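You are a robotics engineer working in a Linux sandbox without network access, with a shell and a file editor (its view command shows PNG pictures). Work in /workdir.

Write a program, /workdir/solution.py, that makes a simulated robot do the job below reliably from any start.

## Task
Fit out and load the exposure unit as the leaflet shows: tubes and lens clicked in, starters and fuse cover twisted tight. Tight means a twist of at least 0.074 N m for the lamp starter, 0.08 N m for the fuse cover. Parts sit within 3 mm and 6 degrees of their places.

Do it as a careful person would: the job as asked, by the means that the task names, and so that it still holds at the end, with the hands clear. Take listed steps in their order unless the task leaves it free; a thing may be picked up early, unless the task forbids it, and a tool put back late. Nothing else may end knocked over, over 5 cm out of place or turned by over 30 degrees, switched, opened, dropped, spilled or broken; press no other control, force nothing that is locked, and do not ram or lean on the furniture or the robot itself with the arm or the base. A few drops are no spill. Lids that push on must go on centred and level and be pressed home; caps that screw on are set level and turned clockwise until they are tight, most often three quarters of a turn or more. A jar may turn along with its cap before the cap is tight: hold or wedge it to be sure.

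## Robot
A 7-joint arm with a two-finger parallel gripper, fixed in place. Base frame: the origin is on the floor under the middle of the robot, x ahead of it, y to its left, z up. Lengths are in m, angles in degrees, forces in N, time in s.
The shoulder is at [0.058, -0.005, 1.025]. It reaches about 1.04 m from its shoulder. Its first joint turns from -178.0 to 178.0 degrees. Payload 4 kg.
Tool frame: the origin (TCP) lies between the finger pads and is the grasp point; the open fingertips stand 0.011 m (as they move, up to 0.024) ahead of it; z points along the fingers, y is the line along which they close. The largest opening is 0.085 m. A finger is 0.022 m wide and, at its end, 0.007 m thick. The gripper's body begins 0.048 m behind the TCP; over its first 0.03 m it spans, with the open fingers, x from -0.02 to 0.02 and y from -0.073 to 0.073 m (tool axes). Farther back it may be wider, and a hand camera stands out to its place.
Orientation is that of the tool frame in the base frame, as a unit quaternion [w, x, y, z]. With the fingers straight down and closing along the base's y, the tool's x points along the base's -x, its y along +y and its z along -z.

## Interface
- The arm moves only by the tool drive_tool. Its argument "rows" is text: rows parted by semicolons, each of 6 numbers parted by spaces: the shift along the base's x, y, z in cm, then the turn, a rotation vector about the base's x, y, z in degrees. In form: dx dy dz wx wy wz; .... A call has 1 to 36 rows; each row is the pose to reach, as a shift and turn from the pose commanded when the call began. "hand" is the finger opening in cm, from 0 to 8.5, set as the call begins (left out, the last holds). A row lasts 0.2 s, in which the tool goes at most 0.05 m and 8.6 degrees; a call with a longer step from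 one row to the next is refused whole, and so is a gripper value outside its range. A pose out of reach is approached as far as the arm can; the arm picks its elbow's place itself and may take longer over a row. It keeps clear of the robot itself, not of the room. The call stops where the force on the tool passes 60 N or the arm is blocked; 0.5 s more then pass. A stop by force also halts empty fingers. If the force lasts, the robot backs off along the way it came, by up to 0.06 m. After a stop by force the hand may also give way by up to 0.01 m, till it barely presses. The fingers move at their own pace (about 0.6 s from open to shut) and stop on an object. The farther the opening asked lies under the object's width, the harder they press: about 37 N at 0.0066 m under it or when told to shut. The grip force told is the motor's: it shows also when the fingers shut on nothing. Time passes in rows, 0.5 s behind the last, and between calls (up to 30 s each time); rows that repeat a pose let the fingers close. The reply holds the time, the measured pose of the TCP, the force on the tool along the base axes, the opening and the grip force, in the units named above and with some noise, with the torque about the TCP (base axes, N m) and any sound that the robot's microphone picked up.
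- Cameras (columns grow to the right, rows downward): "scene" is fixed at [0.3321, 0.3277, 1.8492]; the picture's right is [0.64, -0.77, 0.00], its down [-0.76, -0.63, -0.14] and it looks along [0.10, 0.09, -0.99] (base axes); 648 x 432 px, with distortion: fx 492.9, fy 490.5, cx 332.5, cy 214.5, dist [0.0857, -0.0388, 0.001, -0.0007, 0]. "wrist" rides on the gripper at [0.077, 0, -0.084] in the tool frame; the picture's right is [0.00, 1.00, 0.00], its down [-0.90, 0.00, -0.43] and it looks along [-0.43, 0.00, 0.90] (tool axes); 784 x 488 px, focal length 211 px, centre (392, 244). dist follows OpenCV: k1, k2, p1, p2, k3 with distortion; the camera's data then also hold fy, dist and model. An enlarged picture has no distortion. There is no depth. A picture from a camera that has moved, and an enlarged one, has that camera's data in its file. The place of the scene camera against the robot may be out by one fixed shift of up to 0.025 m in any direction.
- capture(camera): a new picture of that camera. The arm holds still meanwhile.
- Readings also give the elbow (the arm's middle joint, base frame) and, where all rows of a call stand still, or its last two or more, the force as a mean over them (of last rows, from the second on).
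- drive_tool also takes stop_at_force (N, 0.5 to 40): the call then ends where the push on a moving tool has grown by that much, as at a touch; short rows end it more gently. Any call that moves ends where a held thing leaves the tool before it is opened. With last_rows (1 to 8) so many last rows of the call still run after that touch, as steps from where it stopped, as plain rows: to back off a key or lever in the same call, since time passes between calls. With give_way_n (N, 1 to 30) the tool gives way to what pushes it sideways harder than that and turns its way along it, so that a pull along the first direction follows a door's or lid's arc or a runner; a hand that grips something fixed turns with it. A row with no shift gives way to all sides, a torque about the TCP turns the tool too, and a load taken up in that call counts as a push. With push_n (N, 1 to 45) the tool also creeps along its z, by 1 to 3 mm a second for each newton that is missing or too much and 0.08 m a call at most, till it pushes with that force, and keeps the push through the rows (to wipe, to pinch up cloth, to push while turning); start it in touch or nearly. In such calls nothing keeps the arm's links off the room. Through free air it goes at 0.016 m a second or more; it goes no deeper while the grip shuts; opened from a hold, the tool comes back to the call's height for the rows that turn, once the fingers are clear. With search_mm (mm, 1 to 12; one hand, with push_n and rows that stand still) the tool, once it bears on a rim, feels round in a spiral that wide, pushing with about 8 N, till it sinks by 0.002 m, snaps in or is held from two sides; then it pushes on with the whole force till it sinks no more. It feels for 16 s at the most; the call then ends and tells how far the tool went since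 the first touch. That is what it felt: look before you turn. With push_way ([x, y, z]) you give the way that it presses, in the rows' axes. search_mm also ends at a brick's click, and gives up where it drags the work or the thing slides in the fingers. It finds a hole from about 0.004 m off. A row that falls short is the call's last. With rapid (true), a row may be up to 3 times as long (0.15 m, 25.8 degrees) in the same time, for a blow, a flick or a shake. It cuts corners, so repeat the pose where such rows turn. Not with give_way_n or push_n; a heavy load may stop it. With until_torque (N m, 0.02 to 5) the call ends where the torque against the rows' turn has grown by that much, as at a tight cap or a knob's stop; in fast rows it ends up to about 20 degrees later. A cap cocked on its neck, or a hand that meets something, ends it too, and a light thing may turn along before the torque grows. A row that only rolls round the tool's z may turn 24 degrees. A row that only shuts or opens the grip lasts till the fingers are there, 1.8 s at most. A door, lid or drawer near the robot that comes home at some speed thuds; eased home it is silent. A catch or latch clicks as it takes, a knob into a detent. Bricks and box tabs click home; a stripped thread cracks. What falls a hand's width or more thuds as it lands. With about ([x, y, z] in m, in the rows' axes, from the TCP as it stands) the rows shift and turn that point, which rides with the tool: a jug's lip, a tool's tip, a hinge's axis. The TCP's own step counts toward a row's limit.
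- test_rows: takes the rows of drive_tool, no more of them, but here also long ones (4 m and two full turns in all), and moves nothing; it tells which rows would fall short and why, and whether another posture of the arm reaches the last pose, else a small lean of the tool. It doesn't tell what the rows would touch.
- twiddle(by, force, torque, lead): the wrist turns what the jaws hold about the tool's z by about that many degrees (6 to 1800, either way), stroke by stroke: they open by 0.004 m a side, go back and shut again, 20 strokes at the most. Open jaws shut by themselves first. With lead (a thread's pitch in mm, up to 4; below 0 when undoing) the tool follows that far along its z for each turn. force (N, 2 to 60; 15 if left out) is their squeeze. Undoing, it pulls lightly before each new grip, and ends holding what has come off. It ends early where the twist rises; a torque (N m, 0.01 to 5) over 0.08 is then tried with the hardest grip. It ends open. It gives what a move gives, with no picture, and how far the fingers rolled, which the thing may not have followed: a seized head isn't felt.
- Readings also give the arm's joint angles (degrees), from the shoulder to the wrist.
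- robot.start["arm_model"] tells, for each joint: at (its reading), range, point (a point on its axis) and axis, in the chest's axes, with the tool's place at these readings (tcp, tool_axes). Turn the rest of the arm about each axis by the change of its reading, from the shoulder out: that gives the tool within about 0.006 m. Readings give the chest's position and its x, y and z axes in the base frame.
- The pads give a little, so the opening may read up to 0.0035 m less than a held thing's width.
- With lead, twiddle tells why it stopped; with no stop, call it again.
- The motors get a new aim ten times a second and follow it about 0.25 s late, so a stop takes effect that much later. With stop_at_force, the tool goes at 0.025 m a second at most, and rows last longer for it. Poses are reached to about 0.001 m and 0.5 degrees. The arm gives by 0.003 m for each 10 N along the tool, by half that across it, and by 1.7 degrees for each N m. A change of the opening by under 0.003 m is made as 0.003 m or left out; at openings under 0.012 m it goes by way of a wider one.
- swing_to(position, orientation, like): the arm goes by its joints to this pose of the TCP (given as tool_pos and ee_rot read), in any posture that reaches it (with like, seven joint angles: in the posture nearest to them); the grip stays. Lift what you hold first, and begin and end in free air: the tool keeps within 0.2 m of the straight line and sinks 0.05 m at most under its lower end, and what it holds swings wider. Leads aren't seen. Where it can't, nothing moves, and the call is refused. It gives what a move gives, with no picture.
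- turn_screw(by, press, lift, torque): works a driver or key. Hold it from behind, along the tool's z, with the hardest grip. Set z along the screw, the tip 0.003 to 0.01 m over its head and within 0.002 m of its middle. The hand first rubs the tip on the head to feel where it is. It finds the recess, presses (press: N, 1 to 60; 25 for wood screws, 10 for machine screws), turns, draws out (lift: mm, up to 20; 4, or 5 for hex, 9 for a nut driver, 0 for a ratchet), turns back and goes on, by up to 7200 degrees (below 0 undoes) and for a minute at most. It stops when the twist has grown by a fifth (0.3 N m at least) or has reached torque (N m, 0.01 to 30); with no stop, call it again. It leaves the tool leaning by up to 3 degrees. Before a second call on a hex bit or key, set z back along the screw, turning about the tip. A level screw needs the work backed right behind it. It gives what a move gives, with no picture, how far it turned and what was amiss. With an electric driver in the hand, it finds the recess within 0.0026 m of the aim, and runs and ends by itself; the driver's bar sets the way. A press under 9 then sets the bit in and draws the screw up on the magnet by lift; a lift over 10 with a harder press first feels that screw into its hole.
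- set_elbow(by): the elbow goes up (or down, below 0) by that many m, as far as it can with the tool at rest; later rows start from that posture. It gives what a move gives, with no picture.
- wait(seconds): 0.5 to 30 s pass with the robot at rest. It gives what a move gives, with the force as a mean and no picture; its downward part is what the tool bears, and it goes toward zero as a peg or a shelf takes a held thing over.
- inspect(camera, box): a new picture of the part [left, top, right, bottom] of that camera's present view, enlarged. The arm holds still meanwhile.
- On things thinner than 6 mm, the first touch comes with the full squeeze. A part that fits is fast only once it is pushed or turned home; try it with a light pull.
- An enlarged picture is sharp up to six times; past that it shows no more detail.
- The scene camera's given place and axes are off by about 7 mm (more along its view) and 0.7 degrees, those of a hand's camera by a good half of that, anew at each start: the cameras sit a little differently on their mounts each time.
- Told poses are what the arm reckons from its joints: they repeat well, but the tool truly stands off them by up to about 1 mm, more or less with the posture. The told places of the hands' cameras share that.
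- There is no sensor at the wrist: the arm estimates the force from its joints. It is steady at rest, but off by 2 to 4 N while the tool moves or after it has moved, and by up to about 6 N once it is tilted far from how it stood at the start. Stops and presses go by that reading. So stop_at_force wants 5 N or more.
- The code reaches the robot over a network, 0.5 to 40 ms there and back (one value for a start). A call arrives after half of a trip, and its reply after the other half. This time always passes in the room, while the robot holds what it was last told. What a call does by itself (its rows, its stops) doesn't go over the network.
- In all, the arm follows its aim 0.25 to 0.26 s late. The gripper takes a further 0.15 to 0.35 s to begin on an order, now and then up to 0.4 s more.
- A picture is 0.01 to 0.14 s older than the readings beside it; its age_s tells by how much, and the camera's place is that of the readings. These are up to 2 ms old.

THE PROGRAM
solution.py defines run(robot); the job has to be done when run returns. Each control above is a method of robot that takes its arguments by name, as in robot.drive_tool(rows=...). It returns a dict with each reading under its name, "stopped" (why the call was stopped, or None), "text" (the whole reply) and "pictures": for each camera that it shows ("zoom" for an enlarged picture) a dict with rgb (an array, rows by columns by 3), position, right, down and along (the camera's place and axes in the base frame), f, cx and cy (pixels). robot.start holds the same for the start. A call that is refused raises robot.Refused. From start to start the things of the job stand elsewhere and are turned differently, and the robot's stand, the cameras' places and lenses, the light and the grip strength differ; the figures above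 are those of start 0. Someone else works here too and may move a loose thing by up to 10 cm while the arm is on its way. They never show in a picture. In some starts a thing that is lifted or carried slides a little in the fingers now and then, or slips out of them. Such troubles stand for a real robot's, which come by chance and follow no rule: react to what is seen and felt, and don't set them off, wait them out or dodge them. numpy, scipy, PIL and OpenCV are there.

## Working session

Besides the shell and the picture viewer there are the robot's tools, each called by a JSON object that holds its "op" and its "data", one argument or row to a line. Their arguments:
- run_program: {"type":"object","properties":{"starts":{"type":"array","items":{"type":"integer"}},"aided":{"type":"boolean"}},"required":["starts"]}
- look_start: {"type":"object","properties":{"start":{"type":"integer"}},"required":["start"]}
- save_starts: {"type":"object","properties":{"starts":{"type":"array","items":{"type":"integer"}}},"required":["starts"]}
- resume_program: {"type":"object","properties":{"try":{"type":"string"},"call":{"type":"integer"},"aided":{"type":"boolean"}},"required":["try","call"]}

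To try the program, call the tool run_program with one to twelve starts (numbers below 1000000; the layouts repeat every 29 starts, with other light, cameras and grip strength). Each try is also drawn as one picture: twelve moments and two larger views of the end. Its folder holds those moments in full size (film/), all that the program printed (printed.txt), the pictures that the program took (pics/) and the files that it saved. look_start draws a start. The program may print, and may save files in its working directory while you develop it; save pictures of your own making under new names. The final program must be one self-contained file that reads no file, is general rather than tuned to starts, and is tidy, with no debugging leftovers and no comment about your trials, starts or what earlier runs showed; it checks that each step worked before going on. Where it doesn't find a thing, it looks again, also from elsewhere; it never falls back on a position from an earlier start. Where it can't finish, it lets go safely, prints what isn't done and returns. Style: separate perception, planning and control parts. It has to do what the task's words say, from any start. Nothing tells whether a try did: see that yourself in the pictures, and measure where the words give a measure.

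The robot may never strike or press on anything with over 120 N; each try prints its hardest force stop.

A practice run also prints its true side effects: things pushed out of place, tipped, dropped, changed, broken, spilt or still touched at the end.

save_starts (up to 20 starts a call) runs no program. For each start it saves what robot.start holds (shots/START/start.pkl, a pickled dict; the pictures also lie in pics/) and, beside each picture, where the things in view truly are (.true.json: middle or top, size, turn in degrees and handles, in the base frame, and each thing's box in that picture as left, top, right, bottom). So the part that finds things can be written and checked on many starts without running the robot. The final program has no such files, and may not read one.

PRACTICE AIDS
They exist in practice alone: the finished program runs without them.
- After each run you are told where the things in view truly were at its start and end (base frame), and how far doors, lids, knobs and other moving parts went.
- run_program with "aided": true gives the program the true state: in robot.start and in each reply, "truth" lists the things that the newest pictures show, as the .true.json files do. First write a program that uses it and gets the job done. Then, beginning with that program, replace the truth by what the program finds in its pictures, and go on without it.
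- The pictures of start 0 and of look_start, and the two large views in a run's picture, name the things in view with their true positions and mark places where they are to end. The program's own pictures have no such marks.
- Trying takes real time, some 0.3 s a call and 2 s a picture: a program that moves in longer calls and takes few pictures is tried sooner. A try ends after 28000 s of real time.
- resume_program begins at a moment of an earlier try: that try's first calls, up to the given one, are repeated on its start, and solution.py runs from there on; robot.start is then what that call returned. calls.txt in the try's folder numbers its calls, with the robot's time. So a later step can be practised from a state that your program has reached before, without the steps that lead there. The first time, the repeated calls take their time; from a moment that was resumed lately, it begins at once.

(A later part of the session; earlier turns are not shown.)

{"op": "run_program", "data": {
  "starts": [136,137,138,139,140,141,142,143,144,164]
}}

```text
start 136: the program ran to its end; ended at 1033 s after 598 calls; force stops 0; side effects: none; picture: runs/031_start136/film.png
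truly, at the start (base frame, m): ring weight middle [0.195, 0.528, 0.76], turned -45.0 degrees; ring weight middle [0.075, 0.596, 0.757], turned -19.0 degrees; cartridge fuse middle [0.225, 0.444, 0.771], turned -30.0 degrees; glass top middle [0.328, 0.632, 0.768], turned -45.0 degrees; coated screen middle [0.757, 0.227, 0.765], turned -45.0 degrees; pressure pad middle [0.712, -0.011, 0.789], turned 61.0 degrees; lamp tube middle [0.376, 0.369, 0.764], turned -45.0 degrees; lamp tube middle [0.496, 0.249, 0.764], turned -45.0 degrees; lamp tube middle [0.343, 0.336, 0.764], turned -45.0 degrees; lamp tube middle [0.463, 0.215, 0.764], turned -45.0 degrees; lamp starter middle [0.814, 0.11, 0.762], turned -11.0 degrees; lamp starter middle [0.53, 0.128, 0.763], turned 3.0 degrees; lamp starter middle [0.58, 0.159, 0.763], turned -18.0 degrees; lamp starter middle [0.604, 0.091, 0.763], turned 122.0 degrees; fuse cover middle [0.18, 0.593, 0.767], turned 65.0 degrees; pilot lens middle [0.143, 0.563, 0.762], turned -175.0 degrees
truly, at the end (base frame, m): ring weight middle [0.5, 0.443, 0.842], turned -180.0 degrees; ring weight middle [0.5, 0.442, 0.858], turned 174.0 degrees; glass top middle [0.5, 0.444, 0.808], turned -45.0 degrees; coated screen middle [0.499, 0.445, 0.816], turned -45.0 degrees; pressure pad middle [0.499, 0.443, 0.843], turned 45.0 degrees; lamp starter middle [0.645, 0.403, 0.817], turned -40.0 degrees; lamp starter middle [0.644, 0.332, 0.817], turned 177.0 degrees; lamp starter middle [0.609, 0.368, 0.817], turned 172.0 degrees; fuse cover middle [0.56, 0.311, 0.83], turned 88.0 degrees; pilot lens middle [0.576, 0.259, 0.81], turned -110.0 degrees; lamp case middle [0.535, 0.407, 0.788], turned -45.0 degrees; lamp board middle [0.503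, 0.375, 0.753], turned -45.0 degrees; exposure leaflet middle [0.756, 0.587, 0.873], turned -50.0 degrees
fitted 16 calls 599 pics 181 cpu 71 | #323 the lamp starter has moved

start 137: the program ran to its end; ended at 1245 s after 767 calls; force stops 0; side effects: none; picture: runs/031_start137/film.png
truly, at the start (base frame, m): ring weight middle [0.526, 0.359, 0.76], turned -25.0 degrees; ring weight middle [0.556, 0.469, 0.757], turned 9.0 degrees; cartridge fuse middle [0.47, 0.207, 0.771], turned 55.0 degrees; glass top middle [0.679, 0.315, 0.768], turned -90.0 degrees; coated screen middle [0.696, -0.275, 0.765], turned -90.0 degrees; pressure pad middle [0.499, -0.38, 0.789], turned 0.0 degrees; lamp tube middle [0.527, 0.095, 0.764], turned -90.0 degrees; lamp tube middle [0.527, -0.075, 0.764], turned -90.0 degrees; lamp tube middle [0.48, 0.095, 0.764], turned -90.0 degrees; lamp tube middle [0.48, -0.075, 0.764], turned -90.0 degrees; lamp starter middle [0.631, -0.387, 0.763], turned 10.0 degrees; lamp starter middle [0.546, -0.248, 0.769], turned -90.0 degrees; lamp starter middle [0.619, -0.169, 0.763], turned -4.0 degrees; lamp starter middle [0.478, -0.261, 0.763], turned 3.0 degrees; fuse cover middle [0.643, 0.448, 0.767], turned -20.0 degrees; pilot lens middle [0.676, 0.191, 0.762], turned 101.0 degrees
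truly, at the end (base frame, m): ring weight middle [0.526, 0.359, 0.76], turned -25.0 degrees; ring weight middle [0.556, 0.47, 0.757], turned 10.0 degrees; glass top middle [0.667, 0.062, 0.808], turned -90.0 degrees; coated screen middle [0.669, 0.071, 0.823], turned -90.0 degrees; pressure pad middle [0.61, -0.304, 0.789], turned 1.0 degrees; lamp starter middle [0.691, -0.12, 0.817], turned 78.0 degrees; lamp starter middle [0.741, -0.12, 0.817], turned -47.0 degrees; lamp starter middle [0.741, -0.07, 0.817], turned 113.0 degrees; lamp starter middle [0.691, -0.07, 0.817], turned -90.0 degrees; fuse cover middle [0.616, -0.075, 0.83], turned -60.0 degrees; pilot lens middle [0.591, -0.124, 0.81], turned 76.0 degrees
Stopped: no coated screen was found. Not fitted: coated screen, pressure pad, ring weight, ring weight
fitted 12 calls 768 pics 259 cpu 83 | #616 the part has slipped out of the fingers

start 138: the program ran to its end; ended at 1079 s after 640 calls; force stops 0; side effects: none; picture: runs/031_start138/film.png
truly, at the start (base frame, m): ring weight middle [0.444, 0.283, 0.76], turned 164.0 degrees; ring weight middle [0.571, 0.372, 0.756], turned -132.0 degrees; cartridge fuse middle [0.506, 0.227, 0.771], turned -137.0 degrees; glass top middle [0.629, 0.215, 0.768], turned -90.0 degrees; coated screen middle [0.646, -0.375, 0.765], turned -90.0 degrees; pressure pad middle [0.45, -0.515, 0.789], turned -142.0 degrees; lamp tube middle [0.477, -0.005, 0.764], turned -90.0 degrees; lamp tube middle [0.477, -0.175, 0.764], turned -90.0 degrees; lamp tube middle [0.43, -0.005, 0.764], turned -90.0 degrees; lamp tube middle [0.43, -0.175, 0.764], turned -90.0 degrees; lamp starter middle [0.636, -0.492, 0.763], turned 57.0 degrees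; lamp starter middle [0.539, -0.286, 0.763], turned -15.0 degrees; lamp starter middle [0.434, -0.324, 0.763], turned 33.0 degrees; lamp starter middle [0.512, -0.359, 0.763], turned -82.0 degrees; fuse cover middle [0.415, 0.101, 0.767], turned -164.0 degrees; pilot lens middle [0.421, 0.17, 0.762], turned 51.0 degrees
truly, at the end (base frame, m): ring weight middle [0.617, -0.04, 0.842], turned -166.0 degrees; ring weight middle [0.617, -0.039, 0.858], turned 125.0 degrees; glass top middle [0.616, -0.038, 0.808], turned -90.0 degrees; coated screen middle [0.616, -0.039, 0.816], turned 0.0 degrees; pressure pad middle [0.617, -0.04, 0.843], turned 180.0 degrees; lamp starter middle [0.641, -0.22, 0.817], turned -98.0 degrees; lamp starter middle [0.641, -0.17, 0.817], turned 18.0 degrees; lamp starter middle [0.691, -0.22, 0.817], turned 161.0 degrees; lamp starter middle [0.691, -0.17, 0.817], turned -78.0 degrees; fuse cover middle [0.566, -0.175, 0.83], turned 164.0 degrees; pilot lens middle [0.541, -0.224, 0.81], turned -7.0 degrees; lamp case middle [0.616, -0.09, 0.788], turned -90.0 degrees; lamp board middle [0.571, -0.09, 0.753], turned -90.0 degrees
fitted 16 calls 641 pics 169 cpu 71 |

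start 139: the program ran to its end; ended at 1187 s after 691 calls; force stops 0; side effects: none; picture: runs/031_start139/film.png
truly, at the start (base frame, m): ring weight middle [0.119, 0.447, 0.758], turned 48.0 degrees; ring weight middle [0.0, 0.559, 0.757], turned -70.0 degrees; cartridge fuse middle [0.128, 0.583, 0.771], turned 122.0 degrees; glass top middle [0.257, 0.632, 0.768], turned -45.0 degrees; coated screen middle [0.753, 0.255, 0.765], turned -136.0 degrees; pressure pad middle [0.566, 0.045, 0.789], turned 43.0 degrees; lamp tube middle [0.305, 0.369, 0.764], turned -45.0 degrees; lamp tube middle [0.425, 0.249, 0.764], turned -45.0 degrees; lamp tube middle [0.272, 0.336, 0.764], turned -45.0 degrees; lamp tube middle [0.392, 0.215, 0.764], turned -45.0 degrees; lamp starter middle [0.556, 0.168, 0.762], turned 65.0 degrees; lamp starter middle [0.716, 0.09, 0.762], turned -7.0 degrees; lamp starter middle [0.456, 0.125, 0.763], turned -20.0 degrees; lamp starter middle [0.731, -0.007, 0.751], turned -9.0 degrees; fuse cover middle [0.184, 0.393, 0.767], turned 102.0 degrees; pilot lens middle [0.077, 0.741, 0.75], turned 42.0 degrees
truly, at the end (base frame, m): ring weight middle [0.427, 0.446, 0.858], turned -79.0 degrees; ring weight middle [0.428, 0.445, 0.842], turned -71.0 degrees; glass top middle [0.428, 0.443, 0.808], turned -45.0 degrees; coated screen middle [0.427, 0.445, 0.816], turned -135.0 degrees; pressure pad middle [0.428, 0.445, 0.843], turned 44.0 degrees; lamp starter middle [0.538, 0.369, 0.817], turned 154.0 degrees; lamp starter middle [0.574, 0.404, 0.817], turned 35.0 degrees; lamp starter middle [0.573, 0.333, 0.817], turned 70.0 degrees; fuse cover middle [0.488, 0.312, 0.83], turned 46.0 degrees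; pilot lens middle [0.505, 0.26, 0.81], turned -120.0 degrees; lamp case middle [0.464, 0.408, 0.788], turned -45.0 degrees; lamp board middle [0.432, 0.376, 0.753], turned -45.0 degrees; exposure leaflet middle [0.585, 0.652, 0.873], turned -51.0 degrees
fitted 16 calls 692 pics 210 cpu 80 | #393 the fuse sits askew in the fingers

start 140: the program ran to its end; ended at 1053 s after 607 calls; force stops 0; side effects: none; picture: runs/031_start140/film.png
truly, at the start (base frame, m): ring weight middle [0.123, 0.647, 0.757], turned 135.0 degrees; ring weight middle [0.117, 0.48, 0.76], turned -151.0 degrees; cartridge fuse middle [0.042, 0.54, 0.771], turned -91.0 degrees; glass top middle [0.293, 0.597, 0.768], turned -45.0 degrees; coated screen middle [0.722, 0.192, 0.765], turned -45.0 degrees; pressure pad middle [0.693, -0.065, 0.789], turned 37.0 degrees; lamp tube middle [0.341, 0.333, 0.764], turned -45.0 degrees; lamp tube middle [0.461, 0.213, 0.764], turned -45.0 degrees; lamp tube middle [0.307, 0.3, 0.764], turned -45.0 degrees; lamp tube middle [0.428, 0.18, 0.764], turned -45.0 degrees; lamp starter middle [0.593, 0.058, 0.763], turned 18.0 degrees; lamp starter middle [0.606, 0.119, 0.763], turned 73.0 degrees; lamp starter middle [0.641, 0.078, 0.763], turned 49.0 degrees; lamp starter middle [0.585, -0.001, 0.763], turned 46.0 degrees; fuse cover middle [0.197, 0.505, 0.767], turned -1.0 degrees; pilot lens middle [0.247, 0.451, 0.762], turned -157.0 degrees
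truly, at the end (base frame, m): ring weight middle [0.464, 0.409, 0.858], turned 31.0 degrees; ring weight middle [0.464, 0.409, 0.842], turned -167.0 degrees; glass top middle [0.464, 0.408, 0.808], turned -45.0 degrees; coated screen middle [0.464, 0.408, 0.816], turned 45.0 degrees; pressure pad middle [0.464, 0.408, 0.843], turned 45.0 degrees; lamp starter middle [0.609, 0.297, 0.817], turned -1.0 degrees; lamp starter middle [0.644, 0.333, 0.817], turned 102.0 degrees; lamp starter middle [0.574, 0.333, 0.817], turned -2.0 degrees; lamp starter middle [0.609, 0.368, 0.817], turned -65.0 degrees; fuse cover middle [0.524, 0.276, 0.83], turned 0.0 degrees; pilot lens middle [0.541, 0.224, 0.81], turned 141.0 degrees; lamp case middle [0.499, 0.372, 0.788], turned -45.0 degrees; lamp board middle [0.467, 0.34, 0.753], turned -45.0 degrees
fitted 16 calls 608 pics 180 cpu 73 |

start 141: the program ran to its end; ended at 1442 s after 872 calls; force stops 0; side effects: none; picture: runs/031_start141/film.png
truly, at the start (base frame, m): ring weight middle [0.181, 0.453, 0.757], turned -72.0 degrees; ring weight middle [0.057, 0.613, 0.76], turned -42.0 degrees; cartridge fuse middle [0.221, 0.494, 0.771], turned -150.0 degrees; glass top middle [0.293, 0.668, 0.768], turned -45.0 degrees; coated screen middle [0.722, 0.262, 0.765], turned -45.0 degrees; pressure pad middle [0.716, 0.005, 0.787], turned -68.0 degrees; lamp tube middle [0.33, 0.413, 0.764], turned 135.0 degrees; lamp tube middle [0.461, 0.284, 0.764], turned -45.0 degrees; lamp tube middle [0.307, 0.371, 0.764], turned -45.0 degrees; lamp tube middle [0.428, 0.251, 0.764], turned -45.0 degrees; lamp starter middle [0.783, 0.137, 0.763], turned 144.0 degrees; lamp starter middle [0.59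, 0.1, 0.763], turned -96.0 degrees; lamp starter middle [0.554, 0.233, 0.763], turned 131.0 degrees; lamp starter middle [0.511, 0.148, 0.763], turned -143.0 degrees; fuse cover middle [0.17, 0.724, 0.767], turned 46.0 degrees; pilot lens middle [0.062, 0.708, 0.75], turned 168.0 degrees
truly, at the end (base frame, m): ring weight middle [0.181, 0.452, 0.757], turned -73.0 degrees; ring weight middle [0.057, 0.613, 0.76], turned -42.0 degrees; cartridge fuse middle [0.471, 0.322, 0.829], turned 8.0 degrees; glass top middle [0.293, 0.668, 0.768], turned -45.0 degrees; coated screen middle [0.722, 0.262, 0.765], turned -45.0 degrees; pressure pad middle [0.717, 0.005, 0.787], turned -68.0 degrees; lamp tube middle [0.423, 0.452, 0.786], turned 121.0 degrees; lamp tube middle [0.457, 0.473, 0.784], turned 121.0 degrees; lamp tube middle [0.491, 0.494, 0.781], turned -59.0 degrees; lamp tube middle [0.389, 0.432, 0.789], turned 121.0 degrees; lamp starter middle [0.558, 0.323, 0.822], turned 171.0 degrees; lamp starter middle [0.601, 0.349, 0.819], turned -71.0 degrees; lamp starter middle [0.575, 0.391, 0.819], turned -56.0 degrees; lamp starter middle [0.532, 0.365, 0.822], turned 113.0 degrees; fuse cover middle [0.17, 0.724, 0.767], turned 46.0 degrees; pilot lens middle [0.475, 0.267, 0.822], turned -57.0 degrees
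Stopped: there is no way to take the pilot lens. Not fitted: pilot lens, fuse cover, glass top, coated screen, pressure pad, ring weight, ring weight
fitted 9 calls 873 pics 322 cpu 179 | #517 the part has slipped out of the fingers; #543 the part has slipped out of the fingers; #565 the pilot lens has moved; #588 the fingers did not close on the pilot lens; #610 the pilot lens has moved; #640 the part has slipped out of the fingers; #661 the pilot lens is not where it was seen; #679 the pilot lens is not where it was seen; #814 the pilot lens is not where it was seen; #834 the pilot lens is not where it was seen; #854 the pilot lens is not where it was seen; #872 there is no way to take the pilot lens

start 142: the program ran to its end; ended at 1148 s after 651 calls; force stops 0; side effects: none; picture: runs/031_start142/film.png
truly, at the start (base frame, m): ring weight middle [0.1, 0.441, 0.76], turned -172.0 degrees; ring weight middle [0.155, 0.54, 0.756], turned 33.0 degrees; cartridge fuse middle [0.24, 0.409, 0.771], turned 48.0 degrees; glass top middle [0.328, 0.491, 0.768], turned -45.0 degrees; coated screen middle [0.757, 0.086, 0.765], turned -45.0 degrees; pressure pad middle [0.69, -0.133, 0.789], turned -136.0 degrees; lamp tube middle [0.376, 0.227, 0.764], turned -45.0 degrees; lamp tube middle [0.496, 0.107, 0.764], turned -45.0 degrees; lamp tube middle [0.343, 0.194, 0.764], turned -45.0 degrees; lamp tube middle [0.463, 0.074, 0.764], turned -45.0 degrees; lamp starter middle [0.542, -0.021, 0.762], turned 130.0 degrees; lamp starter middle [0.671, -0.009, 0.762], turned 111.0 degrees; lamp starter middle [0.597, -0.069, 0.763], turned 87.0 degrees; lamp starter middle [0.795, -0.058, 0.763], turned 46.0 degrees; fuse cover middle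 [0.192, 0.315, 0.767], turned -168.0 degrees; pilot lens middle [0.252, 0.361, 0.762], turned -139.0 degrees
truly, at the end (base frame, m): ring weight middle [0.499, 0.303, 0.842], turned -142.0 degrees; ring weight middle [0.499, 0.304, 0.858], turned -7.0 degrees; glass top middle [0.499, 0.303, 0.808], turned -45.0 degrees; coated screen middle [0.5, 0.303, 0.816], turned -46.0 degrees; pressure pad middle [0.499, 0.303, 0.843], turned -135.0 degrees; lamp starter middle [0.644, 0.191, 0.817], turned -64.0 degrees; lamp starter middle [0.609, 0.226, 0.817], turned 107.0 degrees; lamp starter middle [0.68, 0.226, 0.817], turned 101.0 degrees; lamp starter middle [0.644, 0.262, 0.817], turned 52.0 degrees; fuse cover middle [0.559, 0.17, 0.83], turned -130.0 degrees; pilot lens middle [0.576, 0.118, 0.81], turned 51.0 degrees; lamp case middle [0.535, 0.265, 0.788], turned -45.0 degrees; lamp board middle [0.503, 0.234, 0.753], turned -45.0 degrees; exposure leaflet middle [0.681, 0.472, 0.873], turned -44.0 degrees
fitted 16 calls 652 pics 196 cpu 76 | #612 the part has slipped out of the fingers

start 143: the program ran to its end; ended at 1028 s after 579 calls; force stops 0; side effects: none; picture: runs/031_start143/film.png
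truly, at the start (base frame, m): ring weight middle [0.144, 0.414, 0.756], turned -125.0 degrees; ring weight middle [0.092, 0.464, 0.756], turned -39.0 degrees; cartridge fuse middle [0.252, 0.31, 0.759], turned -22.0 degrees; glass top middle [0.328, 0.561, 0.768], turned -45.0 degrees; coated screen middle [0.757, 0.156, 0.765], turned -45.0 degrees; pressure pad middle [0.702, -0.049, 0.789], turned -68.0 degrees; lamp tube middle [0.376, 0.298, 0.764], turned -45.0 degrees; lamp tube middle [0.496, 0.178, 0.764], turned -45.0 degrees; lamp tube middle [0.343, 0.265, 0.764], turned -45.0 degrees; lamp tube middle [0.463, 0.145, 0.764], turned -45.0 degrees; lamp starter middle [0.547, -0.007, 0.751], turned -126.0 degrees; lamp starter middle [0.795, 0.009, 0.763], turned -12.0 degrees; lamp starter middle [0.653, 0.091, 0.763], turned -13.0 degrees; lamp starter middle [0.588, 0.091, 0.763], turned 144.0 degrees; fuse cover middle [0.408, 0.466, 0.767], turned -134.0 degrees; pilot lens middle [0.173, 0.497, 0.762], turned -160.0 degrees
truly, at the end (base frame, m): ring weight middle [0.498, 0.373, 0.858], turned 89.0 degrees; ring weight middle [0.499, 0.374, 0.842], turned -173.0 degrees; glass top middle [0.497, 0.373, 0.808], turned -45.0 degrees; coated screen middle [0.498, 0.373, 0.816], turned 45.0 degrees; pressure pad middle [0.499, 0.374, 0.843], turned -45.0 degrees; lamp starter middle [0.679, 0.297, 0.817], turned -102.0 degrees; lamp starter middle [0.609, 0.298, 0.817], turned -3.0 degrees; lamp starter middle [0.644, 0.333, 0.817], turned -91.0 degrees; lamp starter middle [0.644, 0.262, 0.817], turned 178.0 degrees; fuse cover middle [0.559, 0.241, 0.83], turned -30.0 degrees; pilot lens middle [0.576, 0.189, 0.81], turned 69.0 degrees;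 lamp case middle [0.534, 0.337, 0.788], turned -45.0 degrees; lamp board middle [0.503, 0.305, 0.753], turned -45.0 degrees; exposure leaflet middle [0.747, 0.5, 0.873], turned -37.0 degrees
fitted 16 calls 580 pics 174 cpu 72 |

start 144: the program ran to its end; ended at 1056 s after 602 calls; force stops 0; side effects: none; picture: runs/031_start144/film.png
truly, at the start (base frame, m): ring weight middle [0.188, 0.547, 0.76], turned -151.0 degrees; ring weight middle [0.087, 0.651, 0.76], turned -87.0 degrees; cartridge fuse middle [0.139, 0.688, 0.771], turned -146.0 degrees; glass top middle [0.293, 0.668, 0.768], turned -45.0 degrees; coated screen middle [0.781, 0.26, 0.765], turned 119.0 degrees; pressure pad middle [0.687, 0.058, 0.789], turned -37.0 degrees; lamp tube middle [0.341, 0.404, 0.764], turned -45.0 degrees; lamp tube middle [0.461, 0.284, 0.764], turned -45.0 degrees; lamp tube middle [0.307, 0.371, 0.764], turned -45.0 degrees; lamp tube middle [0.428, 0.251, 0.764], turned -45.0 degrees; lamp starter middle [0.599, 0.101, 0.762], turned 54.0 degrees; lamp starter middle [0.597, 0.175, 0.769], turned -45.0 degrees; lamp starter middle [0.526, 0.197, 0.762], turned -40.0 degrees; lamp starter middle [0.458, 0.163, 0.75], turned -125.0 degrees; fuse cover middle [0.214, 0.442, 0.767], turned -31.0 degrees; pilot lens middle [0.05, 0.6, 0.762], turned -120.0 degrees
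truly, at the end (base frame, m): ring weight middle [0.465, 0.48, 0.858], turned -75.0 degrees; ring weight middle [0.466, 0.479, 0.842], turned -176.0 degrees; glass top middle [0.464, 0.479, 0.808], turned -45.0 degrees; coated screen middle [0.464, 0.48, 0.816], turned 45.0 degrees; pressure pad middle [0.465, 0.479, 0.843], turned -45.0 degrees; lamp starter middle [0.609, 0.368, 0.817], turned 178.0 degrees; lamp starter middle [0.645, 0.403, 0.817], turned -14.0 degrees; lamp starter middle [0.609, 0.439, 0.817], turned 168.0 degrees; lamp starter middle [0.574, 0.403, 0.817], turned 5.0 degrees; fuse cover middle [0.524, 0.347, 0.83], turned -135.0 degrees; pilot lens middle [0.541, 0.295, 0.81], turned -79.0 degrees; lamp case middle [0.5, 0.442, 0.788], turned -45.0 degrees; lamp board middle [0.468, 0.411, 0.753], turned -45.0 degrees; exposure leaflet middle [0.676, 0.624, 0.873], turned -50.0 degrees
fitted 16 calls 603 pics 180 cpu 72 |

start 164: the program ran to its end; ended at 1142 s after 637 calls; force stops 0; side effects: none; picture: runs/031_start164/film.png
truly, at the start (base frame, m): ring weight middle [-0.016, 0.65, 0.756], turned 16.0 degrees; ring weight middle [0.074, 0.732, 0.758], turned -84.0 degrees; cartridge fuse middle [0.092, 0.525, 0.745], turned -38.0 degrees; glass top middle [0.257, 0.703, 0.768], turned -45.0 degrees; coated screen middle [0.687, 0.298, 0.765], turned -45.0 degrees; pressure pad middle [0.641, 0.081, 0.789], turned -94.0 degrees; lamp tube middle [0.305, 0.44, 0.764], turned -45.0 degrees; lamp tube middle [0.425, 0.319, 0.764], turned -45.0 degrees; lamp tube middle [0.272, 0.406, 0.764], turned -45.0 degrees; lamp tube middle [0.392, 0.286, 0.764], turned -45.0 degrees; lamp starter middle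 [0.574, 0.176, 0.762], turned 39.0 degrees; lamp starter middle [0.559, 0.268, 0.762], turned 58.0 degrees; lamp starter middle [0.477, 0.15, 0.757], turned -95.0 degrees; lamp starter middle [0.496, 0.241, 0.763], turned -45.0 degrees; fuse cover middle [0.18, 0.484, 0.767], turned 140.0 degrees; pilot lens middle [0.221, 0.561, 0.762], turned -22.0 degrees
truly, at the end (base frame, m): ring weight middle [0.429, 0.515, 0.842], turned -149.0 degrees; ring weight middle [0.429, 0.516, 0.858], turned -97.0 degrees; glass top middle [0.428, 0.515, 0.808], turned -45.0 degrees; coated screen middle [0.429, 0.515, 0.816], turned 45.0 degrees; pressure pad middle [0.429, 0.515, 0.843], turned -135.0 degrees; lamp starter middle [0.539, 0.44, 0.817], turned 149.0 degrees; lamp starter middle [0.574, 0.475, 0.817], turned -19.0 degrees; lamp starter middle [0.574, 0.404, 0.817], turned -130.0 degrees; lamp starter middle [0.609, 0.44, 0.817], turned 117.0 degrees; fuse cover middle [0.489, 0.383, 0.83], turned -135.0 degrees; pilot lens middle [0.506, 0.331, 0.81], turned 109.0 degrees; lamp case middle [0.464, 0.478, 0.788], turned -45.0 degrees; lamp board middle [0.432, 0.446, 0.753], turned -45.0 degrees
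fitted 16 calls 631 pics 183 cpu 82 |
```

```bash
cd /workdir; cat src/a_geometry.py src/b_models.py
```

```text
"""Fits out and loads the UV exposure unit.

Lengths are in mm and angles in degrees; poses are 4 x 4 matrices in the robot's base frame.
The file has five parts: geometry, models, perception, planning and control.
"""
import contextlib
import copy
import re

import cv2
import numpy as np
from scipy.spatial.transform import Rotation

# =====================================================================================
# Geometry
# =====================================================================================

X, Y, Z = np.eye(3)


def shift(*vector):
    T = np.eye(4)
    T[:3, 3] = np.ravel(vector)
    return T


def spin(vector, about=(0, 0, 0)):
    """Turn by a rotation vector about a point."""
    T = np.eye(4)
    T[:3, :3] = Rotation.from_rotvec(np.radians(vector)).as_matrix()
    T[:3, 3] = about - T[:3, :3] @ about
    return T


def frame(x, y, z, origin):
    T = shift(origin)
    T[:3, :3] = Rotation.from_matrix(np.column_stack([x, y, z])).as_matrix()
    return T


def inverse(T):
    return np.linalg.inv(T)


def apply(T, points):
    return np.asarray(points) @ T[:3, :3].T + T[:3, 3]


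def place(T):
    return T[:3, 3]


def dot(a, b):
    return np.einsum('...i,...i', a, b)


def length(vectors):
    return np.sqrt(dot(vectors, vectors))


def normed(vectors):
    return vectors / np.maximum(length(vectors), 1e-9)[..., None]


def heading(vector):
    return np.degrees(np.arctan2(vector[1], vector[0]))


def angle(a, b):
    return np.degrees(np.arccos(np.clip(normed(a) @ normed(b), -1, 1)))


def wrapped(degrees, period=360):
    return (degrees + period / 2) % period - period / 2


def step_between(A, B):
    """Shift and rotation vector that lead from pose A to pose B."""
    turn = Rotation.from_matrix(B[:3, :3] @ A[:3, :3].T).as_rotvec()
    return np.r_[place(B) - place(A), np.degrees(turn)]


def stepped(T, step):
    return shift(step[:3]) @ spin(step[3:], place(T)) @ T


def aligning(a, b, about):
    """Shortest turn about a point that takes direction a to direction b."""
    return spin(normed(np.cross(a, b)) * angle(a, b), about)


def grid(*axes):
    return np.stack(np.meshgrid(*axes, indexing='ij'), -1).reshape(-1, len(axes))


def spaced(low, high, spacing):
    return np.linspace(low, high, int(np.ceil((high - low) / spacing - 1e-9)) + 1)


def ball(centre, radius):
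    """Some points on a sphere."""
    return centre + radius * normed(grid(*[[-1, 0, 1]] * 3))


def inside(region, points):
    """Whether points lie within a range of x and one of y."""
    low, high = np.transpose(region)
    return ((points[..., :2] >= low) & (points[..., :2] <= high)).all(-1)


class Solid:
    """A box or an upright cylinder, for collisions and for what hides what."""

    def __init__(self, pose, half, is_round=False):
        self.pose, self.half, self.is_round = pose, np.array(half, float), is_round

    @staticmethod
    def box(x, y, z):
        low, high = np.sort([x, y, z]).T
        return Solid(shift((low + high) / 2), (high - low) / 2)

    @staticmethod
    def post(radius, z, at=(0, 0)):
        return Solid(shift(*at, np.mean(z)), (radius, radius, (z[1] - z[0]) / 2), True)

    def moved(self, T):
        return Solid(T @ self.pose, self.half, self.is_round)

    def grown(self, margin):
        return Solid(self.pose, np.maximum(self.half + margin, 0.01), self.is_round)

    def local(self, points):
        return (points - place(self.pose)) @ self.pose[:3, :3]

    def distance(self, points):
        """Signed distance of points from the surface."""
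        p = np.abs(self.local(points))
        x, y, z = p[..., 0] - self.half[0], p[..., 1] - self.half[1], p[..., 2] - self.half[2]
        if self.is_round:
            x, y = np.hypot(p[..., 0], p[..., 1]) - self.half[0], -1e3
        outside = np.sqrt(np.maximum(x, 0) ** 2 + np.maximum(y, 0) ** 2 + np.maximum(z, 0) ** 2)
        return outside + np.minimum(np.maximum(np.maximum(x, y), z), 0)

    def shell(self, spacing):
        """Points spread over the surface."""
        if self.is_round:
            rim = spaced(0, 2 * np.pi, spacing / self.half[0])[1:]
            r, a, z = np.vstack([grid(self.half[:1], rim, spaced(-self.half[2], self.half[2], spacing)),
                                 grid(spaced(0, self.half[0], spacing)[:-1], rim[::2], self.half[2] * np.r_[-1, 1])]).T
            points = np.column_stack([r * np.cos(a), r * np.sin(a), z])
        else:
            points = grid(*(spaced(-h, h, spacing) for h in self.half))
            points = points[(np.abs(points) > self.half - 1e-6).any(1)]
        return apply(self.pose, points)


def moved(solids, T):
    return [solid.moved(T) for solid in solids]


def hidden(eye, points, solids):
    """Which of the points (one row each) have a solid between them and the eye."""
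    if not (len(solids) and len(points)):
        return np.zeros(len(points), bool)
    poses, half = np.array([s.pose for s in solids]), np.array([s.half for s in solids])
    rays, centres = points - eye, poses[:, :3, 3] - eye
    distance = length(centres)
    near_ray = centres @ normed(rays).T > np.sqrt(np.maximum(distance ** 2 - length(half) ** 2, 0))[:, None]
    which, ray = np.nonzero(near_ray | (distance < length(half))[:, None])
    start = -np.einsum('si,sij->sj', centres, poses[:, :3, :3])[which]
    way, half = np.einsum('ni,nij->nj', rays[ray], poses[which, :3, :3]) + 1e-9, half[which]
    ends = (-half - start) / way, (half - start) / way
    first, last = np.minimum(*ends).max(1), np.maximum(*ends).min(1)
    a, b = (way[:, :2] ** 2).sum(1), (way[:, :2] * start[:, :2]).sum(1)
    root = np.sqrt(np.maximum(b * b - a * ((start[:, :2] ** 2).sum(1) - half[:, 0] ** 2), 0))
    is_round = np.array([s.is_round for s in solids])[which]
    first = np.where(is_round, np.maximum(first, (-b - root) / a), first)
    last = np.where(is_round, np.minimum(last, (root - b) / a), last)
    return np.bincount(ray[(first < np.minimum(last - 1e-9, 1)) & (last > 0)], minlength=len(points)) > 0


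def gap(points, solids):
    """Smallest distance between the points (last axis but one) and the solids."""
    result = np.full(points.shape[:-2], 1e3)
    for solid in solids:
        result = np.minimum(result, solid.distance(points).min(-1))
    return result


def sweep(profile, sides=48, at=(0, 0), stretch=(0, 0), spacing=2.0):
    """Samples a surface made by sweeping a profile round the z axis.

    A profile row is (half width, z, paint of the band up to the next row); it runs up the outside.
    Four sides give a box, widened by stretch. Returns edge rows (point, tangent times length,
    the two face normals, whether it shows between two visible faces) and patches (point, normal,
    area, paint).
    """
    around = (np.arange(sides) - 0.5) * 2 * np.pi / sides
    corner = np.column_stack([np.cos(around), np.sin(around)]) / (np.cos(np.pi / 4) if sides == 4 else 1)
    rings = [np.column_stack([corner * (np.array(stretch) + row[0]) + at, np.full(sides, row[1])]) for row in profile]
    facing = np.column_stack([np.cos(around + np.pi / sides), np.sin(around + np.pi / sides)])
    normals = [normed(np.column_stack([facing * (b[1] - a[1]), np.full(sides, a[0] - b[0])]))
               for a, b in zip(profile, profile[1:])]
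    edges, patches = [], []

    def add_edge(a, b, one, other, marked):
        count = max(1, round(length(b - a) / spacing))
        edges.extend(np.r_[a + (b - a) * (k + 0.5) / count, (b - a) / count, one, other, marked] for k in range(count))

    for k, normal in enumerate(normals):
        low, high = rings[k], rings[k + 1]
        low_next, high_next = np.roll(low, -1, 0), np.roll(high, -1, 0)
        for i in range(sides):
            if k > 0:
                marked = profile[k][2] != profile[k - 1][2] or normal[i] @ normals[k - 1][i] < 0.5
                add_edge(low[i], low_next[i], normal[i], normals[k - 1][i], marked)
            for index, ring, ring_next in ((0, low, low_next), (-1, high, high_next)):
                if k == index % len(normals) and profile[index][0] > 0 and profile[index][2] != ANY:
                    add_edge(ring[i], ring_next[i], normal[i], normal[i], True)
            if abs(normal[i, 2]) < 0.9 and profile[k][2] != ANY:
                add_edge(low[i], high[i], normal[i], normal[i - 1], normal[i] @ normal[i - 1] < 0.5)
            rows = max(1, round(length(high[i] - low[i]) / spacing))
            for s in (np.arange(rows) + 0.5) / rows:
                a, b = low[i] + s * (high[i] - low[i]), low_next[i] + s * (high_next[i] - low_next[i])
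                count = max(1, round(length(b - a) / spacing))
                area = length(b - a) / count * length(high[i] - low[i]) / rows
                patches.extend(np.r_[a + (b - a) * (j + 0.5) / count, normal[i], area, profile[k][2]]
                               for j in range(count))
    return np.array(edges), np.array(patches)


class Shape:
    """How a rigid thing looks (swept surfaces) and the room that it takes (solids)."""

    def __init__(self, surfaces, solids):
        self.edges, patches = (np.vstack(rows) for rows in zip(*surfaces))
        self.solids, self.radius = solids, length(self.edges[:, :3]).max()
        self.cores = [solid.grown(-1.2) for solid in solids] if len(solids) > 1 else []
        self.levels = [(self.edges[:, :3] * self.edges[:, k:k + 3]).sum(1) for k in (6, 9)]
        patches = patches[patches[:, 7] != ANY]
        area = patches[:, 6].sum()
        self.patches = patches[np.random.default_rng(0).choice(len(patches), 500, p=patches[:, 6] / area)]
        self.patches[:, 6] = area / 500

    def squeezed(self, way, factor):
        """The shape as it looks when it is pressed together along a direction."""
        shape, S = copy.copy(self), np.eye(3) + (factor - 1) * np.outer(way, way)
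        shape.edges = np.c_[self.edges[:, :3] @ S, self.edges[:, 3:6] @ S, self.edges[:, 6:]]
        shape.patches = np.c_[self.patches[:, :3] @ S, self.patches[:, 3:]]
        shape.cores = [solid.grown(solid.half * [1, 1, 0] * (factor - 1) * 1.2) for solid in self.cores]
        return shape

    def outline(self, pose, eye):
        """Points and tangents of the edges that show from the eye."""
        eye, e = apply(inverse(pose), eye), self.edges
        one, other = (e[:, k:k + 3] @ eye > level for k, level in zip((6, 9), self.levels))
        e = e[(one != other) | (one & (e[:, 12] > 0))]
        e = e[~hidden(eye, e[:, :3], self.cores)]
        return apply(pose, e[:, :3]), e[:, 3:6] @ pose[:3, :3].T

    def skin(self, pose, eye):
        """Points, apparent areas and paints of the patches that show from the eye."""
        eye, p = apply(inverse(pose), eye), self.patches
        facing = (normed(eye - p[:, :3]) * p[:, 3:6]).sum(1)
        keep = facing > 0.15
        keep[keep] = ~hidden(eye, p[keep, :3], self.cores)
        return apply(pose, p[keep, :3]), (facing * p[:, 6])[keep], p[keep, 7].astype(int)


# =====================================================================================
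# Models. The bench frame has its origin in the middle of the lamp well, level with the board's top;
# x runs toward the control panel and y toward the leaflet.
# =====================================================================================

ANY, CREAM, GREEN, VIOLET, RED, PINK, BROWN, WOOD, DARK, IRON, METAL, WHITE, CHINA, BLUE, PLY, BAIZE = range(16)

# Each paint's log red/green, log blue/green and log brightness in white light, then their spreads.
PAINTS = np.array([[0, 0, 0, 1, 1, 2], [0.05, -0.135, 0.3, 0.035, 0.04, 0.4],
                   [-0.5, -0.41, -0.55, 0.2, 0.12, 0.45], [0.07, 0.25, 0.2, 0.05, 0.07, 0.5],
                   [1.1, -0.08, -0.4, 0.45, 0.16, 0.6], [0.8, 0.39, -0.25, 0.2, 0.13, 0.5],
                   [0.25, -0.22, -0.46, 0.05, 0.06, 0.35], [0.27, -0.43, -0.2, 0.08, 0.08, 0.5],
                   [0.02, -0.02, -0.7, 0.05, 0.07, 0.45], [-0.02, 0.05, -0.4, 0.04, 0.055, 0.45],
                   [0.05, -0.09, -0.1, 0.07, 0.11, 0.7], [0.01, -0.02, 0.35, 0.04, 0.055, 0.4],
                   [0.05, -0.1, 0.2, 0.05, 0.07, 0.45], [-0.1, 0.14, -0.6, 0.04, 0.05, 0.45],
                   [0.13, -0.22, 0, 0.035, 0.04, 0.6], [-0.11, -0.07, -0.1, 0.03, 0.035, 0.6]], np.float32)

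SOCKETS = [(181, 75), (131, 75), (181, 25), (131, 25)]
POST, STUB, HOLDER = (136, -50), (185, -75), (-153.5, -120.4)
CLIP_ROWS = [60, -60, 20, -20]
TABLE, WELL, PANEL = -12, 7, 48
BOARD_X, BOARD_Y = (-398.5, 501.5), (-210, 120)


def square_frame(outer, inner, z):
    return [Solid.box(*sides, z) for s in (-1, 1)
            for sides in [((-outer, outer), (s * inner, s * outer)), ((s * inner, s * outer), (-outer, outer))]]


def unit_shape():
    body = sweep([(104, 2.5, BLUE), (104, PANEL, BLUE), (60, PANEL, ANY)], 4, (51, 0), (51, 0), 4)
    surfaces = [[rows[(rows[:, 0] > 108) | (rows[:, 2] < 40)] for rows in body],
                sweep([(104, PANEL, ANY), (104, 52, BLUE), (101.3, 54.4, BLUE), (100, 54.4, BLUE), (98.2, 52, BLUE),
                       (98.2, PANEL, BLUE), (90, PANEL, BLUE), (90, WELL, METAL), (0, WELL, METAL)], 4, spacing=4),
                sweep([(9, PANEL, DARK), (9, 72.2, DARK), (5.25, 72.2, DARK)], 32, POST),
                sweep([(5.5, PANEL, WHITE), (5.5, 55.2, WHITE), (0, 55.2, WHITE)], 24, STUB)]
    surfaces += [sweep([(15, PANEL, DARK), (15, 56.2, DARK), (11.25, 56.2, DARK)], 32, at) for at in SOCKETS]
    solids = square_frame(104, 90, (0, PANEL)) + square_frame(104, 98, (PANEL - 4, 54.4))
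    solids += [Solid.box((100, 206), (-104, 104), (0, PANEL)), Solid.box((-95, 95), (-95, 95), (0, WELL)),
               Solid.post(9, (40, 72.2), POST), Solid.post(5.5, (40, 57), STUB)]
    solids += [Solid.post(15, (40, 56.2), at) for at in SOCKETS]
    solids += [Solid.box((side * 56, side * 77), (-73, 73), (0, 28)) for side in (-1, 1)]
    solids += [Solid.box((side * 69, side * 77), (-73, 73), (0, 36)) for side in (-1, 1)]
    return Shape(surfaces, solids)


def board_shape():
    middle, half = np.mean([BOARD_X, BOARD_Y], 1), np.ptp([BOARD_X, BOARD_Y], axis=1) / 2
    surfaces = [sweep([(100, TABLE, PLY), (100, 0, PLY), (0, 0, PLY)], 4, middle, half - 100, 10),
                sweep([(11, 0, WOOD), (11, 14, WOOD), (5.7, 14, WOOD)], 32, HOLDER)]
    solids = [Solid.box(BOARD_X, BOARD_Y, (TABLE - 5, 0)), Solid.post(11, (-5, 14), HOLDER)]
    solids += [Solid.box((x - 4.5, x + 4.5), (y + side * 8, y + side * 14), (-5, 12))
               for x in (-88, 22, 82, 192) for y in (-140, -187) for side in (-1, 1)]
    solids += [Solid.box((x - 5, x + 5), (-73, 97), (-5, 7.7)) for x in (-344, -164)]
    return Shape(surfaces, solids)


UNIT, BOARD = unit_shape(), board_shape()
TABLE_TOP = Solid.box((-600, 900), (-265, 700), (-60, TABLE))
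KEEP_OUT = [Solid(shift(65, 122, 0) @ spin(-29 * X) @ shift(0, 50, 150), (270, 50, 170)),
            Solid.box((620, 900), (-265, 700), (-60, 70))]


class Kind:
    """A sort of loose part. Its z axis points up when it is fitted; a tube's runs along the tube.

    keys: the paints that give it away. levels: the heights over the ground at which they show.
    perch: how far over the ground it rests.
    """

    def __init__(self, name, count, keys, levels, profile, sides=48, extra=(), solids=None, perch=0.0):
        self.name, self.count, self.keys, self.levels, self.perch = name, count, keys, levels, perch
        self.square = sides == 4
        self.radius, self.half = max(row[0] for row in profile), -min(row[1] for row in profile)
        self.shape = Shape([sweep(profile, sides, spacing=4 if self.half > 20 or self.square else 1.5), *extra],
                           solids or [Solid.post(self.radius, (-self.half, self.half))])


def tray(outer, inner, half, floor):
    return square_frame(outer, inner, (-half, half)) + [Solid.box((-outer, outer), (-outer, outer), (-half, floor))]


TUBE = Kind('lamp tube', 4, [VIOLET], [14],
            [(0, -67.7, METAL), (7.9, -67.7, METAL), (7.9, -55.7, VIOLET), (7.9, 55.7, METAL), (7.9, 67.7, METAL),
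             (0, 67.7, METAL)])
STARTER = Kind('lamp starter', 4, [GREEN, GREEN, CREAM], [14, 30],
               [(0, -17, CREAM), (9.5, -17, CREAM), (10.7, -15.7, CREAM), (10.7, 3.1, GREEN), (10.7, 9.9, CREAM),
                (10.7, 15.9, CREAM), (9.6, 17, CREAM), (0, 17, CREAM)])
FUSE = Kind('fuse', 1, [WHITE], [7, 22, 37],
            [(0, -19, WHITE), (4.2, -19, METAL), (5.1, -18, METAL), (5.1, -10.1, CHINA), (5.1, 10.1, METAL),
             (5.1, 18, METAL), (4.2, 19, WHITE), (0, 19, WHITE)], 32)
LENS = Kind('pilot lens', 1, [RED], [14],
            [(0, -10, RED), (10.5, -10, RED), (10.5, 2, RED), (9, 7, RED), (0, 10, RED)])
COVER = Kind('fuse cover', 1, [DARK], [20],
             [(9.7, -15, DARK), (13.9, -15, DARK), (13.9, 13, ANY), (12.1, 15, DARK), (0, 15, DARK)], 12)
GLASS = Kind('glass top', 1, [WHITE], [25],
             [(83, -8.5, ANY), (97, -8.5, WHITE), (97, 8.5, WHITE), (83, 8.5, WHITE), (83, -7, WHITE)], 4,
             [sweep([(20, -5.5, DARK), (0, -5.5, DARK)], 32)], tray(97, 83, 8.5, -5.3), perch=7.7)
SCREEN = Kind('coated screen', 1, [PINK], [2],
              [(0, -13, WOOD), (80, -13, WOOD), (80, 13, WOOD), (62, 13, WOOD), (62, -10.5, PINK), (0, -10.5, PINK)], 4,
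              solids=tray(80, 62, 13, -11))
PAD = Kind('pressure pad', 1, [BROWN], [28],
           [(0, -37, DARK), (58.7, -37, DARK), (58.7, -15.7, BROWN), (59, -9.2, BROWN), (0, -9.2, BROWN)], 4,
           [sweep([(7, -9.2, ANY), (7, -9, METAL), (7, 34.8, METAL), (0, 37.5, METAL)], 24)],
           [Solid.box((-59, 59), (-59, 59), (-37, -9.2)), Solid.post(7, (-20, 37))])
RING = Kind('ring weight', 2, [IRON], [14], [(7.85, -8, IRON), (26, -8, IRON), (26, 8, IRON), (7.85, 8, IRON)])
KINDS = [GLASS, SCREEN, PAD, TUBE, RING, STARTER, LENS, COVER, FUSE]
REVERSIBLE = (TUBE, FUSE, RING)


def resting_turns(kind, askew):
    """The ways in which a part may lie about, as turns in the bench frame; with askew, also propped on something."""
    def round_about(tilts, count, span=360):
        return [spin(Z * a) @ spin(Y * tilt) for tilt in tilts for a in np.arange(count) * span / count]

    if kind.square:
        level, slopes = [spin(Z * a) for a in range(-45, 45, 5)], (10, 20) if askew else (10,) * (kind is PAD)
        return level + [T @ spin(way * slope) for T in level[1::2] for way in (X, -X, Y, -Y) for slope in slopes]
    if kind is TUBE:
        return round_about([90], 45, 180)
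    if kind is RING:
        return [np.eye(4)] + round_about([22], 8) + round_about([90], 8, 180)
    if kind is FUSE:
        return [np.eye(4)] + round_about([90], 12, 180) + round_about([68], 12)
    return round_about([0] if kind is LENS else [0, 180], 1) + round_about([90], 24) + round_about([65, 115], 12)


def ground(points):
    """Height of the broad surface under points of the bench frame."""
    x, y = points[..., 0], points[..., 1]
    on_board = (x > BOARD_X[0]) & (x < BOARD_X[1]) & (y > BOARD_Y[0]) & (y < BOARD_Y[1])
    on_unit = (np.abs(x - 51) < 155) & (np.abs(y) < 104)
    in_well = (np.abs(x) < 90) & (np.abs(y) < 90)
    return np.where(in_well, WELL, np.where(on_unit, PANEL, np.where(on_board, 0, TABLE)))


class Thing:
    """A part, where it is believed to be and, once it is fitted, its seat."""

    def __init__(self, kind, pose, score=1.0):
        self.kind, self.pose, self.score = kind, pose, score
        self.seat, self.hard_presses = None, 0

    @property
    def solids(self):
        return moved(self.kind.shape.solids, self.pose)


def finger_lead(opening):
    """How much farther the finger tips stand out than when the hand is wide open."""
    return np.sqrt(57.5 ** 2 - (37 - (85 - opening) / 2) ** 2) - 44


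def link(a, b, half_width, half_thickness):
    """A bar in the hand's y-z plane from a to b."""
    a, b = np.r_[0, a], np.r_[0, b]
    along = normed(b - a)
    return Solid(frame(X, np.cross(along, X), along, (a + b) / 2), (half_width, half_thickness, length(b - a) / 2))


def finger_solids(opening):
    half, lead, closure, solids = opening / 2, finger_lead(opening), 85 - opening, []
    for s in (-1, 1):
        solids += [Solid.box((-11, 11), (s * half, s * (half + 7)), (lead - 26.5, lead + 11)),
                   link((s * (half + 9), lead + 3), (s * (half + 13), lead - 28), 7, 4),
                   link((s * (half + 10), lead - 31), (s * (half + 31), lead - 38), 13.5, 8),
                   link((s * (half + 7), lead - 40), (s * 13, -78), 19.5, 6),
                   link((s * (half + 26), lead - 38), (s * (61 - closure * 0.1), -87 + closure * 0.26), 13.5, 6)]
    return solids


HAND_BODY = [Solid.box((-37.5, 37.5), (-43, 43), (-150, -65)), Solid.box((-14, 14), (-68, 68), (-96, -66)),
             Solid.box((-62, -35), (-30, 30), (-145, -98)), Solid.box((35, 80), (-46, 46), (-170, -135)),
             Solid.box((62, 102), (-23, 23), (-135, -76)), Solid.post(47, (-350, -150))]
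```

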